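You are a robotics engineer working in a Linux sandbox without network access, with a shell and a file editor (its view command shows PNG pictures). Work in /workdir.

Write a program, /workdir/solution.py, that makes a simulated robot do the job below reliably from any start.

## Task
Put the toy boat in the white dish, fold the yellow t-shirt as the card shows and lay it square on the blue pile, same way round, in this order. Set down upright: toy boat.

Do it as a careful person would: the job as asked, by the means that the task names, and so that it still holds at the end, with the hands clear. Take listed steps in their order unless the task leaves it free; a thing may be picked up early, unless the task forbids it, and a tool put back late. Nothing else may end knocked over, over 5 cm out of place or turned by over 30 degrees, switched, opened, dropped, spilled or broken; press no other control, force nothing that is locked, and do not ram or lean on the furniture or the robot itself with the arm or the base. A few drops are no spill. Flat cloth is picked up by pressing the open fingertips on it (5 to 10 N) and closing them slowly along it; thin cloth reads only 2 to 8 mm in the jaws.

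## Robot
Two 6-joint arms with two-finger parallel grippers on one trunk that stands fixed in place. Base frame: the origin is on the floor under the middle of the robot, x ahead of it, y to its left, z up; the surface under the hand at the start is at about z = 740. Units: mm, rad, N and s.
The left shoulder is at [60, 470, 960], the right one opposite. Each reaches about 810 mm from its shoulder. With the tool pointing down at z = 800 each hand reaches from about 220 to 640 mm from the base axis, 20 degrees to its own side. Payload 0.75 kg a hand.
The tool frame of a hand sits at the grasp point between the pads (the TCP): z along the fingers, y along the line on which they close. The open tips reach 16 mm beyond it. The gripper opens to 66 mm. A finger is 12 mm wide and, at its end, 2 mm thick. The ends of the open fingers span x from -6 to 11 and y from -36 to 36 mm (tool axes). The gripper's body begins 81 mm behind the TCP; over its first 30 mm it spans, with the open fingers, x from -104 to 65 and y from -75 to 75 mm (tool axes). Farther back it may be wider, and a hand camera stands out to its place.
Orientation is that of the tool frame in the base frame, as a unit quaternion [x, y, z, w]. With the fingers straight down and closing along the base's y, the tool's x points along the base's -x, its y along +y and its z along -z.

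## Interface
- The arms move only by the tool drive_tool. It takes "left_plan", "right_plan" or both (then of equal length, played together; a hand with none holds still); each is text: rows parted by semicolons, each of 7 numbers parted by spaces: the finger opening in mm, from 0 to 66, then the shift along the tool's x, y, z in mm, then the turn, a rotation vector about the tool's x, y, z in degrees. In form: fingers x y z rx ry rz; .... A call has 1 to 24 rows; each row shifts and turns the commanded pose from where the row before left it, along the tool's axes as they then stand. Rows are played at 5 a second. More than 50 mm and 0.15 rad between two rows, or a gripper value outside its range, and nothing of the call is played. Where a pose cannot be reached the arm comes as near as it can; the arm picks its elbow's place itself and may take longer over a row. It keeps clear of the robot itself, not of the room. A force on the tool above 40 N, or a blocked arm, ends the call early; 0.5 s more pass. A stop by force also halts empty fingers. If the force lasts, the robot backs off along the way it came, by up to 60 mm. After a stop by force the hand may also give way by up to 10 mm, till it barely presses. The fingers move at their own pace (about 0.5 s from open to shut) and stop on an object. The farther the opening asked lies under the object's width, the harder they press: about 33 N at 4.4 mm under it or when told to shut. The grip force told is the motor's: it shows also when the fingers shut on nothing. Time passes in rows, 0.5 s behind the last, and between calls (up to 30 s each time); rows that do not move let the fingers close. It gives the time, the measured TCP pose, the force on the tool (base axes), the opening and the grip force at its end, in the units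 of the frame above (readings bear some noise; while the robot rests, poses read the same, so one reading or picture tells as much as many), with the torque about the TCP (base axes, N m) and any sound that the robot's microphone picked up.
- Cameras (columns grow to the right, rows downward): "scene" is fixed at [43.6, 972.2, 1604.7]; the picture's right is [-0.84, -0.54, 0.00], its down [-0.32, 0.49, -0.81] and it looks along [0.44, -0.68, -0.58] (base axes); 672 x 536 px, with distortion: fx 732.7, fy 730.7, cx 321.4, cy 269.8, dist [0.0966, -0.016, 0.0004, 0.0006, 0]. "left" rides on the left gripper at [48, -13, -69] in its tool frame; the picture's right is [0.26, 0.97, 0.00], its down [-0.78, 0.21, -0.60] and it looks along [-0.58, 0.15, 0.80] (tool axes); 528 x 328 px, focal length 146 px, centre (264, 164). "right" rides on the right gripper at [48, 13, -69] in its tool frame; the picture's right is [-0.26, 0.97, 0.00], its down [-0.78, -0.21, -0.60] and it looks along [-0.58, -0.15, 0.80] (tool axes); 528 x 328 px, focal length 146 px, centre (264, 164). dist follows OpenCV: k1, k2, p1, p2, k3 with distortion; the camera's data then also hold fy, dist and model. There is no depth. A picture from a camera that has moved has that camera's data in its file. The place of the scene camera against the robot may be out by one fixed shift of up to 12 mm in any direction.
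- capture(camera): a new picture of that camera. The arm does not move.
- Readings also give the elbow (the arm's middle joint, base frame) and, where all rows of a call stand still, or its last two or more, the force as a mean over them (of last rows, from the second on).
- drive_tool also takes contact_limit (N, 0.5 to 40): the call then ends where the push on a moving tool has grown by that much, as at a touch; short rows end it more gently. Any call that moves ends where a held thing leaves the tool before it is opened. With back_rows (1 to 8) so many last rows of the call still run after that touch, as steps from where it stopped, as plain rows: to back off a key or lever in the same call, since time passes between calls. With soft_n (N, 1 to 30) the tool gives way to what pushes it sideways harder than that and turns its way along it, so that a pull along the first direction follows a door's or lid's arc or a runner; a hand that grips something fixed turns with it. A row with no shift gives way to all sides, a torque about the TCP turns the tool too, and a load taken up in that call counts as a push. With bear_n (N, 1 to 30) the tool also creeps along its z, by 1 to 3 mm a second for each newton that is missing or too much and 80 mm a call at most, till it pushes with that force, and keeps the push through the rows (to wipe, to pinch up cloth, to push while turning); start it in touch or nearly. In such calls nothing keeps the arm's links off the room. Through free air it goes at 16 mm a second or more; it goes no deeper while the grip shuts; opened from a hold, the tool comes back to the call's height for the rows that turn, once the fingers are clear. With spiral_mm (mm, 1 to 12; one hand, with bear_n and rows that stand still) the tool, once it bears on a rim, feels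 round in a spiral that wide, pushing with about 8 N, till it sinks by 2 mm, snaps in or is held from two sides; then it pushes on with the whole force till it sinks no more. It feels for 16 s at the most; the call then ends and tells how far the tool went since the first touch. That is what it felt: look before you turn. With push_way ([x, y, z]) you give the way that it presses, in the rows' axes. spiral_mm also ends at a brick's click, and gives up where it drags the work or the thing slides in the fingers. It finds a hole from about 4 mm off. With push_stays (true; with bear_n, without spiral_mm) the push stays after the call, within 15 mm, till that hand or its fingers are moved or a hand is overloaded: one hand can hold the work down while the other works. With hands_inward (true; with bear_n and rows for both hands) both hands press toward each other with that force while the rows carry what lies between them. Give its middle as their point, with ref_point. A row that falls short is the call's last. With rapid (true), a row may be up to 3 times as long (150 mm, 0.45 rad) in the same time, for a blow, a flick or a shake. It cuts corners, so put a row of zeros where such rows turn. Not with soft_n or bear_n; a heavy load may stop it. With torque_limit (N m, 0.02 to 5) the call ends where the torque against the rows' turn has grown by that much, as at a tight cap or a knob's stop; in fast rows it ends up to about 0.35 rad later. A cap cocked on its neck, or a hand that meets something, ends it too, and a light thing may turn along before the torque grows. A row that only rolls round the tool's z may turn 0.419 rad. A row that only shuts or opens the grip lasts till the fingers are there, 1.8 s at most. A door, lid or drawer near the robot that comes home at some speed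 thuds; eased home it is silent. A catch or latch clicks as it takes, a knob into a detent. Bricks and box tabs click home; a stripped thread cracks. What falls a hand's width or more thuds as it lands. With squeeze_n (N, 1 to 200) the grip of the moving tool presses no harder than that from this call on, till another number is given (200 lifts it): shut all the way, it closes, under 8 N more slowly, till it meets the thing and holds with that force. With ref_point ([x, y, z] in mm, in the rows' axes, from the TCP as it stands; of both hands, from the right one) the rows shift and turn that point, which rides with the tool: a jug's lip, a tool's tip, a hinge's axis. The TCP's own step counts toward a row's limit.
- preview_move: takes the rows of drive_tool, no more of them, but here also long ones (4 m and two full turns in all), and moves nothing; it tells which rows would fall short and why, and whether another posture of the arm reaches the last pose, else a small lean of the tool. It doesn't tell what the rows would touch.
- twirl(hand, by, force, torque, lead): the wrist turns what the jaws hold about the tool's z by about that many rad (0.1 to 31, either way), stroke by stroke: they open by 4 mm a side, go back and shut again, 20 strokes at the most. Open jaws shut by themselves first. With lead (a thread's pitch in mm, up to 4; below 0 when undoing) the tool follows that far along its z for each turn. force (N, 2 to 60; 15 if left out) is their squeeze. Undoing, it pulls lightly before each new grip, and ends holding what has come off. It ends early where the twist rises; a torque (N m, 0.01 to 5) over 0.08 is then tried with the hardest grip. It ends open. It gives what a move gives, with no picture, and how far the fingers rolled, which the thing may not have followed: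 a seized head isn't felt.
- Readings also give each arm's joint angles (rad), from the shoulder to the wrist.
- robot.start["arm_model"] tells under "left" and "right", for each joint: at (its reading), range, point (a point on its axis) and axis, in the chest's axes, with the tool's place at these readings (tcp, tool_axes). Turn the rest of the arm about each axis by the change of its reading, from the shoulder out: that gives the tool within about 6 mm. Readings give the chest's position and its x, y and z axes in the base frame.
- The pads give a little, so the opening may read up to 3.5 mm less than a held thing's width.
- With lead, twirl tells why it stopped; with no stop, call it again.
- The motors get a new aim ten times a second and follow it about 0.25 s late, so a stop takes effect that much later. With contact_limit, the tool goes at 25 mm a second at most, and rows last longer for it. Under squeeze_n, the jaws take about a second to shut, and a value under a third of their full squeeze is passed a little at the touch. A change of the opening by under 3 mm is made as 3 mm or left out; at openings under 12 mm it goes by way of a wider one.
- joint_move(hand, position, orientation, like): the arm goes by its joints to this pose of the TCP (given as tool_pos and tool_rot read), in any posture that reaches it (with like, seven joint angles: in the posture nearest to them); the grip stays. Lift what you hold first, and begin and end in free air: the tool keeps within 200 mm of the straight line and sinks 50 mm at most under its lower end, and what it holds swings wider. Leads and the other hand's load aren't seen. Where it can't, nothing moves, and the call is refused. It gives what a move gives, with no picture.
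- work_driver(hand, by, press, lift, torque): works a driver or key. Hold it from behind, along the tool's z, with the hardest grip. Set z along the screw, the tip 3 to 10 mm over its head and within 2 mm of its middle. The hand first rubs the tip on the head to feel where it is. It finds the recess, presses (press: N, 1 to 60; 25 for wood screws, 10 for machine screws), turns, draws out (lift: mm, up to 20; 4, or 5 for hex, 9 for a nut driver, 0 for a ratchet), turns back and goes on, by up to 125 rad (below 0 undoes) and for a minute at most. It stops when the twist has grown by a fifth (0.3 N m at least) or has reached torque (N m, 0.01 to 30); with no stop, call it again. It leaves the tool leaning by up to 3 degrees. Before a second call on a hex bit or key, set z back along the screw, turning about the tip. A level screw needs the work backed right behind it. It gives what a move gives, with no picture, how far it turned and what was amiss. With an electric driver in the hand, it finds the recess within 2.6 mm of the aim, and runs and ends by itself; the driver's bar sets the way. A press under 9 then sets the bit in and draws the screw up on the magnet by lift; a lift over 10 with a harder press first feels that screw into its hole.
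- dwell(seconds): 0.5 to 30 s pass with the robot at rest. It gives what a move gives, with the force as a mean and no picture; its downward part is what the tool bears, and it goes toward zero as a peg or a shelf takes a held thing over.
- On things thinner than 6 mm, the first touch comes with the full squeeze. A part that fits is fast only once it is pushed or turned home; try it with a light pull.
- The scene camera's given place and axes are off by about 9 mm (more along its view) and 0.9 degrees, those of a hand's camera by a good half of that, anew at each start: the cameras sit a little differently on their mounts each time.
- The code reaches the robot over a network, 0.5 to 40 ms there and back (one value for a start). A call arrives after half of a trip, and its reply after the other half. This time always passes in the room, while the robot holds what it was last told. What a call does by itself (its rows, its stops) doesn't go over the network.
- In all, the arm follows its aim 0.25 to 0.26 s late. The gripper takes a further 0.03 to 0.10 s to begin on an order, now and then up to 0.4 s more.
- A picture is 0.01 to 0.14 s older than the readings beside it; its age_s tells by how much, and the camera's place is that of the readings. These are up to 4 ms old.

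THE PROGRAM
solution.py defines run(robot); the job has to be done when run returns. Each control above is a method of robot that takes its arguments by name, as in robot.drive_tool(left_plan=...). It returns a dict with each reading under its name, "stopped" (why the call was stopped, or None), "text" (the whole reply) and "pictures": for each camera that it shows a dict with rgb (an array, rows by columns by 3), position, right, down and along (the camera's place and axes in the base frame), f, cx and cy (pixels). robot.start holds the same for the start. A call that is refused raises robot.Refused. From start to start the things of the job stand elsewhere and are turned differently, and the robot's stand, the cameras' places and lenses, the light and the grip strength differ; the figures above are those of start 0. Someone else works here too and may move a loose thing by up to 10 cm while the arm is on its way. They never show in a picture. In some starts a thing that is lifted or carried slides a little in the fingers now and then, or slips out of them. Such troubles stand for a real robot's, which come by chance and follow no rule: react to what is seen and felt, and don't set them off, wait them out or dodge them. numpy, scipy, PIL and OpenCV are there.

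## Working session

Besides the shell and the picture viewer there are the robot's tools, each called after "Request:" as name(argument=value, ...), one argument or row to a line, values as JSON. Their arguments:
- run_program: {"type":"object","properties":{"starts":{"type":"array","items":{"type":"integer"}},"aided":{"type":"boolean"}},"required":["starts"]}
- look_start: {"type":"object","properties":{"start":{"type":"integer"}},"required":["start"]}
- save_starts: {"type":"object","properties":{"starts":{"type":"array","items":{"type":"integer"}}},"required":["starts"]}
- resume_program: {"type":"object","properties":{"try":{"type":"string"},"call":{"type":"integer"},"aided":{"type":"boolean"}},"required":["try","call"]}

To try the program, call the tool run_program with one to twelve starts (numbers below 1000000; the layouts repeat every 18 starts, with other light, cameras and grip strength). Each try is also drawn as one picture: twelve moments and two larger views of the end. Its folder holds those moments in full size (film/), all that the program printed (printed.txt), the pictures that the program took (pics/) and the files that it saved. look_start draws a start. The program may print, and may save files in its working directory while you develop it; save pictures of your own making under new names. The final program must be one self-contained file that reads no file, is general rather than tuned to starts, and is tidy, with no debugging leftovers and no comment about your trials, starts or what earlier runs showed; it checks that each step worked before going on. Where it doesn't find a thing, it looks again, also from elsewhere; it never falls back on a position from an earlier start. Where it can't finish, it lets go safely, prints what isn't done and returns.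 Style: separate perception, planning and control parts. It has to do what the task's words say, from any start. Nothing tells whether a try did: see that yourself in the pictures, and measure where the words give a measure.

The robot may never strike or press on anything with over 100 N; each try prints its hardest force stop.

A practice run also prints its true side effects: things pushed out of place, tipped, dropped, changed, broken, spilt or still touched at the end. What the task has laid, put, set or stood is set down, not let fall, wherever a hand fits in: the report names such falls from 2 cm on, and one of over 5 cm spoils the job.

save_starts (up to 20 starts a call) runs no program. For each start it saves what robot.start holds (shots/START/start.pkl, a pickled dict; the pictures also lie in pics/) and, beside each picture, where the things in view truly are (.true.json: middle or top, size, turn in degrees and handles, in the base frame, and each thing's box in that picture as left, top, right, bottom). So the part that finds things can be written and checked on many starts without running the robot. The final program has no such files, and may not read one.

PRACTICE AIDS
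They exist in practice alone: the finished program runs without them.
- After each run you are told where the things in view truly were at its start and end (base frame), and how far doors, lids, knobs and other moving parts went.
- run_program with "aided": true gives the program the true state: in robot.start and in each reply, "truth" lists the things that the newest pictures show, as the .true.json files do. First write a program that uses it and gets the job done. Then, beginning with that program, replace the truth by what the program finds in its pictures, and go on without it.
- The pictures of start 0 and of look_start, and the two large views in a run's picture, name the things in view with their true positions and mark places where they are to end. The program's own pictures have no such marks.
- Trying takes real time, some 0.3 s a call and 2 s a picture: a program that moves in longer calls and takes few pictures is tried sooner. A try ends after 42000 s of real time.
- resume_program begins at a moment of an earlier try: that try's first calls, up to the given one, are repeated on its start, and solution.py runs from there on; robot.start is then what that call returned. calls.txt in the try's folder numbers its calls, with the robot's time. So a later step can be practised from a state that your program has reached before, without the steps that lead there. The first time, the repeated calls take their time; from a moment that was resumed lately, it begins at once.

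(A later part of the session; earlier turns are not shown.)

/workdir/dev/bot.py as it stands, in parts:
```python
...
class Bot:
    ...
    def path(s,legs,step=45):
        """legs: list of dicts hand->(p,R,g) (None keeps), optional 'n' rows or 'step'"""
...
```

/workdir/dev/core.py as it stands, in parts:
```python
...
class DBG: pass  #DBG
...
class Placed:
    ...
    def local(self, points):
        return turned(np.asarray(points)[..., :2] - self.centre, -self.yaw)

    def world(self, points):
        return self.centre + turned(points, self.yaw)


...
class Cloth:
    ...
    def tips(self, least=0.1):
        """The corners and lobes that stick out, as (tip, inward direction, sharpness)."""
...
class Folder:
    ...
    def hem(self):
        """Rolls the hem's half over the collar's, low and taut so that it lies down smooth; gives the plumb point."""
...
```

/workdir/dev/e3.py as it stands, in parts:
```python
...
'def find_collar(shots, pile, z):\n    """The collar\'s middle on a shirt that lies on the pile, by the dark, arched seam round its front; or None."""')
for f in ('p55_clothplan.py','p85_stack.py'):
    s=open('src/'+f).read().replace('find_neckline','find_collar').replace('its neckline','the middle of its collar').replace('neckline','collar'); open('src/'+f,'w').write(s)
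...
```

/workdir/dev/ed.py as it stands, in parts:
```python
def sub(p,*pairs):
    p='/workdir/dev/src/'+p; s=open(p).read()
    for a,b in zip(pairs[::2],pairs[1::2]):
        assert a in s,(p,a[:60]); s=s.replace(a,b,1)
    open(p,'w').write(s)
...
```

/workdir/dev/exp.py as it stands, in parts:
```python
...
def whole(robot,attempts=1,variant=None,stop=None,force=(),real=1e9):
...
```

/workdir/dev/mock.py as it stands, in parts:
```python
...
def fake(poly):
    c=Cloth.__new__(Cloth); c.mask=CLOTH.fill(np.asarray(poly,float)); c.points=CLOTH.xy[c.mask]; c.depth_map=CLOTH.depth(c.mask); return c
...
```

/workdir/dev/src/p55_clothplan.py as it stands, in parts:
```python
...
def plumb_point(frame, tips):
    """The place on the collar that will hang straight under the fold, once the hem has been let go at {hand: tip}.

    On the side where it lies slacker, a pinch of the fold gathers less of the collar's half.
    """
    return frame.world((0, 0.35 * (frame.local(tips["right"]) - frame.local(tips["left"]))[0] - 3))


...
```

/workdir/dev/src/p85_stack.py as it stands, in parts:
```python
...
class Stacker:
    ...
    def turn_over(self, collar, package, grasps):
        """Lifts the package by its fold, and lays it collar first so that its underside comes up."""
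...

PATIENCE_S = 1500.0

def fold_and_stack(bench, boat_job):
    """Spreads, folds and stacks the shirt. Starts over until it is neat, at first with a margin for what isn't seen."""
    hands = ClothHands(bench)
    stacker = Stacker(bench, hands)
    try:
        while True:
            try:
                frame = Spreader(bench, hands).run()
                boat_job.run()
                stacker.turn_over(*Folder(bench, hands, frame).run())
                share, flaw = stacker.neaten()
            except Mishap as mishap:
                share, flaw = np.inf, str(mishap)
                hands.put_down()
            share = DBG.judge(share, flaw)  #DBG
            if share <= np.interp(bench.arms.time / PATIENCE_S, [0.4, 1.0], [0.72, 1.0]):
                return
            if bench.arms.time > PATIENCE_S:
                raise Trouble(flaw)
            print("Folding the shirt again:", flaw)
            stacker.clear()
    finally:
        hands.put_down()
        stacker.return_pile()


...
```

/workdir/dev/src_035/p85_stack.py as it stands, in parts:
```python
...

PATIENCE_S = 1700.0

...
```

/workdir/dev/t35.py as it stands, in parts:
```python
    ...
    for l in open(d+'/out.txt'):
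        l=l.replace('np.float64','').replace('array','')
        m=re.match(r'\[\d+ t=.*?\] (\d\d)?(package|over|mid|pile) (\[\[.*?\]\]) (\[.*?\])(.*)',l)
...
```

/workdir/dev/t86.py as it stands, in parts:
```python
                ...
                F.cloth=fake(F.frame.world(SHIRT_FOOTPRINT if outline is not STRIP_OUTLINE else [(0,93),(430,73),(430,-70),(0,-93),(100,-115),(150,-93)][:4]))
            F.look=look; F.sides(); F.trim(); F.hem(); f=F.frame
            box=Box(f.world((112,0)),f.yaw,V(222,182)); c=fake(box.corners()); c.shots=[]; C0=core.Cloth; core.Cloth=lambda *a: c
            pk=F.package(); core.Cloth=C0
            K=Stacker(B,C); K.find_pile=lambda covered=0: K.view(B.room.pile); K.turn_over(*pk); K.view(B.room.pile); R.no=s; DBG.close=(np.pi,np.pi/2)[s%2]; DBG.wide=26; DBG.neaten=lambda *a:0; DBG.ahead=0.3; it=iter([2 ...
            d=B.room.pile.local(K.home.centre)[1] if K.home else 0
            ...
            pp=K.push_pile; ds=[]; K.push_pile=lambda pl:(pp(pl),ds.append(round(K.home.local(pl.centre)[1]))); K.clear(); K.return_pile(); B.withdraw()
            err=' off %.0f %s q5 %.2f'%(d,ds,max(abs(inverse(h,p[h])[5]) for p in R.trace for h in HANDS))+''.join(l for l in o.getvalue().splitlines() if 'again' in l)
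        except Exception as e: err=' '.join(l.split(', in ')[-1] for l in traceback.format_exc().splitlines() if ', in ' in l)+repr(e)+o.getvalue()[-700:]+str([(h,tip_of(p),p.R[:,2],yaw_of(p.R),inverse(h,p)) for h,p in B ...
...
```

```bash
cd /workdir/dev; PYTHONPATH=. python3 - <<'E'
from ed import *
sub('p85_stack.py','PATIENCE_S = 1500.0','PATIENCE_S = 1700.0','[0.4, 1.0], [0.72, 1.0]','[0.2, 1.0], [0.72, 1.0]')
for f in ('t14.py','t86.py'):
    s=open(f).read()
    s=s.replace('F.hem(); f=F.frame','C0=core.Cloth; core.Cloth=lambda *a: fake(F.frame.world([(0,93),(375,73),(375,-70),(0,-93)])); col=F.hem(); core.Cloth=C0; f=F.frame').replace('K.turn_over(*pk)','K.turn_over(col,*pk)').replace("if 'again' in l)","if 'again' in l or l.startswith('drawn'))")
    open(f,'w').write(s)
E
python3 build.py; python3 lint.py; time python3 t14.py 1 2>&1 | sed 's/np.float64//g' | cut -c1-250
```

```text
undefined top u
longest 135 over120 41 over130 5
0 [ 221.4 -217.8] 31 t 310 held 74 near 18 5.6  off 130 [-172, 0] q5 2.35drawn 0.0 {'left': 0.0, 'right': 0.0} ends [85.9 70.9] [108.5 -67.1]
1 [ 229.6 -227.4] 31 t 309 held 76 near 15 5.1  off 46 [-92, 0] q5 2.25drawn 0.0 {'left': 0.0, 'right': 0.0} ends [84.9 71.1] [108.7 -67.2]
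2 [ 228.7 -244.7] 30 t 307 held 75 near 15 4.8  off 22 [-64, 0] q5 2.28drawn 0.0 {'left': 0.0, 'right': 0.0} ends [85.3 70.8] [108.4 -66.4]
3 [ 224.6 -259.4] 34 t 299 held 76 near 10 5.0  off 0 [-50, 0] q5 2.59drawn 0.0 {'left': 0.0, 'right': 0.0} ends [95.5 71.8] [107.5 -65.9]
4 [ 197.4 -246.3] 29 t 292 held 78 near 16 5.7  off 0 [] q5 2.45drawn 48.00000000000001 {'left': (54.58896481937222), 'right': (54.65631696522274)} ends [84.7 70.2] [ 77.9 -70.8]
5 [ 230.4 -230.4] 31 t 310 held 76 near 16 5.1  off 70 [-120, 0] q5 2.27drawn 0.0 {'left': 0.0, 'right': 0.0} ends [84.9 70.9] [109.1 -67.4]
6 [ 234.7 -249.6] 31 t 297 held 76 near 14 4.6  off 0 [-26, 0] q5 2.42drawn 0.0 {'left': 0.0, 'right': 0.0} ends [84.2 71.7] [108.  -66.3]
7 [ 231.3 -226.5] 29 t 312 held 76 near 14 5.0  off 110 [-160, 0] q5 2.36drawn 0.0 {'left': 0.0, 'right': 0.0} ends [85.4 70.8] [108.7 -66.7]
8 [ 228.3 -218.5] 29 t 314 held 76 near 15 5.3  off 170 [-216, 0] q5 2.36drawn 11.999999999999982 {'left': 0.0, 'right': 0.0} ends [84.8 70.9] [119.2 -66.9]
9 [ 229.8 -236.9] 30 t 310 held 75 near 14 4.8  off 90 [-136, 0] q5 2.27drawn 0.0 {'left': 0.0, 'right': 0.0} ends [86.  71.7] [108.2 -66.4]
10 [ 230.3 -220.3] 29 t 310 held 76 near 15 5.3  off 94 [-136, 0] q5 2.23drawn 0.0 {'left': 0.0, 'right': 0.0} ends [86.2 70.5] [108.6 -67.8]
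11 [ 226.4 -230.7] 33 t 310 held 76 near 15 5.3  off 78 [-124, 0] q5 2.26drawn 0.0 {'left': 0.0, 'right': 0.0} ends [85.4 71.8] [108.7 -66.5]
12 [ 220.7 -241.3] 31 t 300 held 76 near 15 5.1  off 0 [-46, 0] q5 2.60drawn 0.0 {'left': 0.0, 'right': 0.0} ends [85.9 72.4] [108.  -65.2]
13 [ 234.3 -239.3] 30 t 309 held 76 near 15 4.8  off 38 [-84, 0] q5 2.26drawn 0.0 {'left': 0.0, 'right': 0.0} ends [84.8 70.6] [108.  -67.4]
15 [ 227.4 -224. ] 31 t 311 held 77 near 15 5.4  off 74 [-124, 0] q5 2.34drawn 12.000000000000034 {'left': 0.0, 'right': 0.0} ends [79.8 71.4] [119.8 -66.8]
16 [ 211.1 -212.3] 27 t 310 held 76 near 15 5.4  off 82 [-124, 0] q5 2.27drawn 0.0 {'left': 0.0, 'right': 0.0} ends [84.9 70.5] [106.8 -66.8]
17 [ 233.1 -230.5] 32 t 311 held 76 near 15 5.4  off 122 [-164, 0] q5 2.25drawn 0.0 {'left': 0.0, 'right': 0.0} ends [85.8 71.6] [108.9 -66.8]
14 [ 236.8 -245.1] 32 t 276 held 76 near 16 4.7  off 0 [] q5 2.32drawn 12.000000000000034 {'left': 0.0, 'right': 0.0} ends [94.  69.5] [109.8 -67.7]
real	1m32.678s
user	1m32.595s
sys	0m0.064s
```

```bash
cd /workdir/dev; PYTHONPATH=. python3 - <<'E'
from ed import *
sub('p55_clothplan.py','''0.35 * (frame.local(tips["right"]) - frame.local(tips["left"]))[0] - 3))''','''0.4 * (frame.local(tips["right"]) - frame.local(tips["left"]))[0]))''')
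E
python3 build.py; cp ../solution.py final_041.py; cat > ../solution.py <<'E'
import sys; sys.path.insert(0,'/workdir/dev')
from exp import *
import exp
def run(robot):
    DBG.rounds=7; exp.stereo=lambda *a:None
    whole(robot,1,real=4000)
E
```

```text
(no output)
```

Request:
run_program(
  starts=[184,202,220,183,176,175,171,169,179,185,170,173],
  aided=true,
)

```text
start 184: the program ran to its end; ended at 308 s after 241 calls; force stops 0; side effects: none; picture: runs/042_start184/film.png
truly, at the start (base frame, mm): toy boat middle [478.0, -294.0, 757.0], turned 48.0 degrees; white dish top [644.0, -90.0, 745.0], turned -106.0 degrees; yellow t-shirt middle [288.0, -103.0, 768.0], its own corners (two of the hem, then the upper outer ends) [[265.0, -41.0, 742.0], [211.0, -115.0, 742.0], [207.0, -156.0, 741.0], [329.0, -19.0, 741.0]], the middle of its top edge [329.0, -196.0, 742.0], 21% lying open; folded blue t-shirt middle [547.0, 131.0, 771.0], turned -133.0 degrees; folded blue t-shirt middle [540.0, 125.0, 750.0], turned -136.0 degrees; folding card middle [712.0, -322.0, 872.0], turned -131.0 degrees; white dish middle [644.0, -90.0, 751.0], turned -106.0 degrees
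truly, at the end (base frame, mm): toy boat middle [675.0, -97.0, 762.0], turned 27.0 degrees; white dish top [673.0, -101.0, 745.0], turned -110.0 degrees; yellow t-shirt middle [544.0, 135.0, 792.0], its own corners (two of the hem, then the upper outer ends) [[682.0, 141.0, 764.0], [547.0, 50.0, 789.0], [545.0, 114.0, 792.0], [617.0, 102.0, 788.0]], the middle of its top edge [636.0, 55.0, 780.0], 31% lying open; folded blue t-shirt middle [550.0, 135.0, 771.0], turned -132.0 degrees; folded blue t-shirt middle [542.0, 127.0, 750.0], turned -135.0 degrees; folding card middle [712.0, -322.0, 872.0], turned -131.0 degrees

start 202: the program ran to its end; ended at 287 s after 230 calls; force stops 0; side effects: child tee is still touched; picture: runs/042_start202/film.png
truly, at the start (base frame, mm): toy boat middle [478.0, -294.0, 757.0], turned 48.0 degrees; white dish top [644.0, -90.0, 745.0], turned -106.0 degrees; yellow t-shirt middle [288.0, -103.0, 768.0], its own corners (two of the hem, then the upper outer ends) [[265.0, -41.0, 742.0], [211.0, -115.0, 742.0], [207.0, -156.0, 741.0], [329.0, -19.0, 741.0]], the middle of its top edge [329.0, -196.0, 742.0], 21% lying open; folded blue t-shirt middle [547.0, 131.0, 771.0], turned -133.0 degrees; folded blue t-shirt middle [540.0, 125.0, 750.0], turned -136.0 degrees; folding card middle [712.0, -322.0, 872.0], turned -131.0 degrees; white dish middle [644.0, -90.0, 751.0], turned -106.0 degrees
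truly, at the end (base frame, mm): toy boat middle [679.0, -96.0, 762.0], turned 30.0 degrees; white dish top [672.0, -99.0, 745.0], turned -111.0 degrees; yellow t-shirt middle [316.0, 343.0, 720.0], its own corners (two of the hem, then the upper outer ends) [[329.0, 382.0, 947.0], [365.0, 388.0, 707.0], [352.0, 414.0, 526.0], [335.0, 291.0, 661.0]], the middle of its top edge [317.0, 317.0, 546.0], 14% lying open; folded blue t-shirt middle [552.0, 140.0, 771.0], turned -133.0 degrees; folded blue t-shirt middle [542.0, 127.0, 750.0], turned -135.0 degrees; folding card middle [712.0, -322.0, 872.0], turned -131.0 degrees

start 220: the program ran to its end; ended at 389 s after 288 calls; force stops 0; side effects: none; picture: runs/042_start220/film.png
truly, at the start (base frame, mm): toy boat middle [478.0, -294.0, 757.0], turned 48.0 degrees; white dish top [644.0, -90.0, 745.0], turned -106.0 degrees; yellow t-shirt middle [288.0, -103.0, 768.0], its own corners (two of the hem, then the upper outer ends) [[265.0, -41.0, 742.0], [211.0, -115.0, 742.0], [207.0, -156.0, 741.0], [329.0, -19.0, 741.0]], the middle of its top edge [329.0, -196.0, 742.0], 21% lying open; folded blue t-shirt middle [547.0, 131.0, 771.0], turned -133.0 degrees; folded blue t-shirt middle [540.0, 125.0, 750.0], turned -136.0 degrees; white dish middle [644.0, -90.0, 751.0], turned -106.0 degrees; folding card middle [712.0, -322.0, 872.0], turned -131.0 degrees
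truly, at the end (base frame, mm): toy boat middle [674.0, -97.0, 762.0], turned 31.0 degrees; white dish top [674.0, -98.0, 745.0], turned -111.0 degrees; yellow t-shirt middle [526.0, 150.0, 792.0], its own corners (two of the hem, then the upper outer ends) [[649.0, 159.0, 785.0], [542.0, 79.0, 790.0], [530.0, 132.0, 786.0], [570.0, 184.0, 789.0]], the middle of its top edge [611.0, 47.0, 783.0], 33% lying open; folded blue t-shirt middle [541.0, 127.0, 750.0], turned -136.0 degrees; folding card middle [712.0, -322.0, 872.0], turned -131.0 degrees

start 183: the program ran to its end; ended at 371 s after 290 calls; force stops 0; side effects: none; picture: runs/042_start183/film.png
truly, at the start (base frame, mm): toy boat middle [537.0, -186.0, 757.0], turned 161.0 degrees; white dish top [529.0, 99.0, 745.0], turned -86.0 degrees; yellow t-shirt middle [341.0, -30.0, 768.0], its own corners (two of the hem, then the upper outer ends) [[278.0, -13.0, 742.0], [308.0, -100.0, 742.0], [338.0, -127.0, 741.0], [296.0, 52.0, 741.0]], the middle of its top edge [441.0, -49.0, 742.0], 20% lying open; folded blue t-shirt middle [320.0, 261.0, 771.0], turned -92.0 degrees; folded blue t-shirt middle [318.0, 251.0, 750.0], turned -94.0 degrees; white dish middle [529.0, 99.0, 751.0], turned -86.0 degrees
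truly, at the end (base frame, mm): toy boat middle [549.0, 122.0, 762.0], turned 145.0 degrees; white dish top [545.0, 125.0, 745.0], turned -86.0 degrees; yellow t-shirt middle [332.0, 245.0, 793.0], its own corners (two of the hem, then the upper outer ends) [[371.0, 359.0, 764.0], [314.0, 198.0, 783.0], [347.0, 258.0, 789.0], [507.0, 277.0, 746.0]], the middle of its top edge [411.0, 248.0, 783.0], 31% lying open; folded blue t-shirt middle [320.0, 261.0, 771.0], turned -92.0 degrees; folded blue t-shirt middle [318.0, 251.0, 750.0], turned -94.0 degrees; white dish middle [545.0, 125.0, 751.0], turned -86.0 degrees

start 176: the program ran to its end; ended at 365 s after 279 calls; force stops 0; side effects: none; picture: runs/042_start176/film.png
truly, at the start (base frame, mm): toy boat middle [501.0, -267.0, 757.0], turned -68.0 degrees; white dish top [614.0, 88.0, 745.0], turned -115.0 degrees; yellow t-shirt middle [378.0, -110.0, 768.0], its own corners (two of the hem, then the upper outer ends) [[317.0, -84.0, 742.0], [335.0, -175.0, 742.0], [362.0, -205.0, 741.0], [344.0, -23.0, 741.0]], the middle of its top edge [474.0, -142.0, 742.0], 20% lying open; folded blue t-shirt middle [392.0, 160.0, 771.0], turned -91.0 degrees; folded blue t-shirt middle [391.0, 150.0, 750.0], turned -93.0 degrees; white dish middle [614.0, 88.0, 751.0], turned -115.0 degrees
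truly, at the end (base frame, mm): toy boat middle [625.0, 115.0, 762.0], turned -34.0 degrees; white dish top [625.0, 114.0, 745.0], turned -118.0 degrees; yellow t-shirt middle [384.0, 152.0, 792.0], its own corners (two of the hem, then the upper outer ends) [[468.0, 217.0, 783.0], [461.0, 120.0, 787.0], [386.0, 132.0, 796.0], [442.0, 196.0, 787.0]], the middle of its top edge [508.0, 131.0, 782.0], 31% lying open; folded blue t-shirt middle [392.0, 160.0, 771.0], turned -91.0 degrees; folded blue t-shirt middle [391.0, 150.0, 750.0], turned -93.0 degrees

start 175: the program ran to its end; ended at 339 s after 265 calls; force stops 0; side effects: none; picture: runs/042_start175/film.png
truly, at the start (base frame, mm): toy boat middle [490.0, -223.0, 757.0], turned -3.0 degrees; white dish top [626.0, 190.0, 745.0], turned -91.0 degrees; yellow t-shirt middle [359.0, 9.0, 768.0], its own corners (two of the hem, then the upper outer ends) [[294.0, 4.0, 742.0], [351.0, -68.0, 742.0], [389.0, -83.0, 741.0], [289.0, 71.0, 741.0]], the middle of its top edge [460.0, 25.0, 742.0], 20% lying open; folded blue t-shirt middle [347.0, 278.0, 771.0], turned -97.0 degrees; folded blue t-shirt middle [345.0, 264.0, 750.0], turned -100.0 degrees; white dish middle [626.0, 190.0, 751.0], turned -91.0 degrees
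truly, at the end (base frame, mm): toy boat middle [628.0, 190.0, 762.0], turned -26.0 degrees; white dish top [626.0, 190.0, 745.0], turned -91.0 degrees; yellow t-shirt middle [338.0, 265.0, 792.0], its own corners (two of the hem, then the upper outer ends) [[441.0, 299.0, 786.0], [405.0, 194.0, 784.0], [366.0, 285.0, 787.0], [380.0, 246.0, 792.0]], the middle of its top edge [455.0, 238.0, 783.0], 32% lying open; folded blue t-shirt middle [343.0, 267.0, 771.0], turned -99.0 degrees; folded blue t-shirt middle [343.0, 257.0, 750.0], turned -100.0 degrees; white dish middle [626.0, 190.0, 751.0], turned -91.0 degrees

start 171: the program ran to its end; ended at 426 s after 324 calls; force stops 0; side effects: none; picture: runs/042_start171/film.png
truly, at the start (base frame, mm): toy boat middle [483.0, -72.0, 757.0], turned -88.0 degrees; white dish top [596.0, 211.0, 745.0], turned -121.0 degrees; yellow t-shirt middle [426.0, 55.0, 768.0], its own corners (two of the hem, then the upper outer ends) [[362.0, 68.0, 742.0], [397.0, -17.0, 742.0], [429.0, -41.0, 741.0], [375.0, 134.0, 741.0]], the middle of its top edge [527.0, 43.0, 742.0], 20% lying open; folded blue t-shirt middle [354.0, 308.0, 771.0], turned -90.0 degrees; folded blue t-shirt middle [353.0, 298.0, 750.0], turned -93.0 degrees; white dish middle [596.0, 211.0, 751.0], turned -121.0 degrees
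truly, at the end (base frame, mm): toy boat middle [597.0, 209.0, 762.0], turned -26.0 degrees; white dish top [596.0, 211.0, 745.0], turned -121.0 degrees; yellow t-shirt middle [330.0, 313.0, 792.0], its own corners (two of the hem, then the upper outer ends) [[399.0, 411.0, 777.0], [419.0, 243.0, 788.0], [346.0, 319.0, 787.0], [359.0, 334.0, 787.0]], the middle of its top edge [445.0, 314.0, 783.0], 32% lying open; folded blue t-shirt middle [352.0, 307.0, 771.0], turned -88.0 degrees; folded blue t-shirt middle [356.0, 307.0, 750.0], turned -89.0 degrees; white dish middle [596.0, 211.0, 751.0], turned -121.0 degrees

start 169: the program ran to its end; ended at 363 s after 281 calls; force stops 0; side effects: none; picture: runs/042_start169/film.png
truly, at the start (base frame, mm): toy boat middle [415.0, -81.0, 757.0], turned -151.0 degrees; white dish top [664.0, 261.0, 745.0], turned -88.0 degrees; yellow t-shirt middle [339.0, 81.0, 768.0], its own corners (two of the hem, then the upper outer ends) [[286.0, 119.0, 742.0], [284.0, 27.0, 742.0], [303.0, -9.0, 741.0], [325.0, 173.0, 741.0]], the middle of its top edge [426.0, 29.0, 742.0], 21% lying open; folded blue t-shirt middle [396.0, 371.0, 771.0], turned -107.0 degrees; folded blue t-shirt middle [391.0, 363.0, 750.0], turned -110.0 degrees; white dish middle [664.0, 261.0, 751.0], turned -88.0 degrees
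truly, at the end (base frame, mm): toy boat middle [664.0, 261.0, 762.0], turned 161.0 degrees; white dish top [664.0, 261.0, 745.0], turned -88.0 degrees; yellow t-shirt middle [389.0, 370.0, 793.0], its own corners (two of the hem, then the upper outer ends) [[483.0, 369.0, 785.0], [464.0, 303.0, 787.0], [406.0, 357.0, 790.0], [446.0, 359.0, 803.0]], the middle of its top edge [490.0, 343.0, 784.0], 29% lying open; folded blue t-shirt middle [397.0, 369.0, 771.0], turned -105.0 degrees; folded blue t-shirt middle [396.0, 364.0, 750.0], turned -106.0 degrees; white dish middle [664.0, 261.0, 751.0], turned -88.0 degrees

start 179: the program ran to its end; ended at 343 s after 262 calls; force stops 0; side effects: none; picture: runs/042_start179/film.png
truly, at the start (base frame, mm): toy boat middle [469.0, -184.0, 757.0], turned -18.0 degrees; white dish top [590.0, 237.0, 745.0], turned -61.0 degrees; yellow t-shirt middle [440.0, 32.0, 768.0], its own corners (two of the hem, then the upper outer ends) [[375.0, 28.0, 742.0], [430.0, -45.0, 742.0], [468.0, -61.0, 741.0], [372.0, 95.0, 741.0]], the middle of its top edge [541.0, 45.0, 742.0], 21% lying open; folded blue t-shirt middle [352.0, 302.0, 771.0], turned -82.0 degrees; folded blue t-shirt middle [354.0, 299.0, 750.0], turned -85.0 degrees; white dish middle [590.0, 237.0, 751.0], turned -61.0 degrees
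truly, at the end (base frame, mm): toy boat middle [588.0, 237.0, 762.0], turned -24.0 degrees; white dish top [590.0, 237.0, 745.0], turned -61.0 degrees; yellow t-shirt middle [346.0, 298.0, 793.0], its own corners (two of the hem, then the upper outer ends) [[432.0, 395.0, 784.0], [443.0, 261.0, 787.0], [356.0, 250.0, 795.0], [397.0, 289.0, 799.0]], the middle of its top edge [458.0, 312.0, 783.0], 29% lying open; folded blue t-shirt middle [349.0, 302.0, 771.0], turned -80.0 degrees; folded blue t-shirt middle [353.0, 307.0, 750.0], turned -81.0 degrees; white dish middle [590.0, 237.0, 751.0], turned -61.0 degrees

start 185: the program ran to its end; ended at 335 s after 263 calls; force stops 0; side effects: none; picture: runs/042_start185/film.png
truly, at the start (base frame, mm): toy boat middle [421.0, -201.0, 757.0], turned -129.0 degrees; white dish top [651.0, 177.0, 745.0], turned -124.0 degrees; yellow t-shirt middle [362.0, -39.0, 768.0], its own corners (two of the hem, then the upper outer ends) [[301.0, -14.0, 742.0], [320.0, -104.0, 742.0], [347.0, -134.0, 741.0], [327.0, 48.0, 741.0]], the middle of its top edge [458.0, -70.0, 742.0], 20% lying open; folded blue t-shirt middle [342.0, 315.0, 771.0], turned -92.0 degrees; folded blue t-shirt middle [341.0, 304.0, 750.0], turned -95.0 degrees; white dish middle [651.0, 177.0, 751.0], turned -124.0 degrees
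truly, at the end (base frame, mm): toy boat middle [656.0, 175.0, 762.0], turned 154.0 degrees; white dish top [651.0, 177.0, 745.0], turned -124.0 degrees; yellow t-shirt middle [333.0, 312.0, 794.0], its own corners (two of the hem, then the upper outer ends) [[449.0, 378.0, 801.0], [408.0, 244.0, 783.0], [326.0, 302.0, 793.0], [346.0, 325.0, 791.0]], the middle of its top edge [437.0, 298.0, 788.0], 27% lying open; folded blue t-shirt middle [339.0, 317.0, 771.0], turned -89.0 degrees

start 170: the program ran to its end; ended at 363 s after 264 calls; force stops 0; side effects: none; picture: runs/042_start170/film.png
truly, at the start (base frame, mm): toy boat middle [555.0, -153.0, 757.0], turned 97.0 degrees; white dish top [600.0, 291.0, 745.0], turned -94.0 degrees; yellow t-shirt middle [388.0, 104.0, 768.0], its own corners (two of the hem, then the upper outer ends) [[323.0, 110.0, 742.0], [368.0, 30.0, 742.0], [402.0, 9.0, 741.0], [330.0, 177.0, 741.0]], the middle of its top edge [490.0, 103.0, 742.0], 20% lying open; folded blue t-shirt middle [395.0, 403.0, 771.0], turned -99.0 degrees; folded blue t-shirt middle [392.0, 390.0, 750.0], turned -102.0 degrees; white dish middle [600.0, 291.0, 751.0], turned -94.0 degrees
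truly, at the end (base frame, mm): toy boat middle [603.0, 290.0, 762.0], turned -19.0 degrees; white dish top [600.0, 291.0, 745.0], turned -94.0 degrees; yellow t-shirt middle [378.0, 405.0, 793.0], its own corners (two of the hem, then the upper outer ends) [[506.0, 449.0, 790.0], [462.0, 357.0, 793.0], [370.0, 390.0, 790.0], [399.0, 371.0, 795.0]], the middle of its top edge [486.0, 388.0, 784.0], 28% lying open; folded blue t-shirt middle [389.0, 405.0, 771.0], turned -97.0 degrees; folded blue t-shirt middle [391.0, 399.0, 750.0], turned -97.0 degrees; white dish middle [600.0, 291.0, 751.0], turned -94.0 degrees

start 173: the program ran to its end; ended at 356 s after 275 calls; force stops 0; side effects: none; picture: runs/042_start173/film.png
truly, at the start (base frame, mm): toy boat middle [503.0, -167.0, 757.0], turned 130.0 degrees; white dish top [570.0, 132.0, 745.0], turned -58.0 degrees; yellow t-shirt middle [413.0, 27.0, 768.0], its own corners (two of the hem, then the upper outer ends) [[348.0, 20.0, 742.0], [407.0, -50.0, 742.0], [445.0, -64.0, 741.0], [342.0, 87.0, 741.0]], the middle of its top edge [513.0, 45.0, 742.0], 20% lying open; folded blue t-shirt middle [347.0, 306.0, 771.0], turned -90.0 degrees; folded blue t-shirt middle [346.0, 297.0, 750.0], turned -93.0 degrees; white dish middle [570.0, 132.0, 751.0], turned -58.0 degrees
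truly, at the end (base frame, mm): toy boat middle [594.0, 143.0, 762.0], turned -33.0 degrees; white dish top [595.0, 143.0, 745.0], turned -56.0 degrees; yellow t-shirt middle [329.0, 307.0, 793.0], its own corners (two of the hem, then the upper outer ends) [[436.0, 350.0, 787.0], [417.0, 253.0, 789.0], [330.0, 300.0, 794.0], [330.0, 323.0, 789.0]], the middle of its top edge [438.0, 320.0, 784.0], 27% lying open; folded blue t-shirt middle [348.0, 307.0, 771.0], turned -88.0 degrees; folded blue t-shirt middle [352.0, 307.0, 750.0], turned -89.0 degrees; white dish middle [595.0, 143.0, 751.0], turned -56.0 degrees
```

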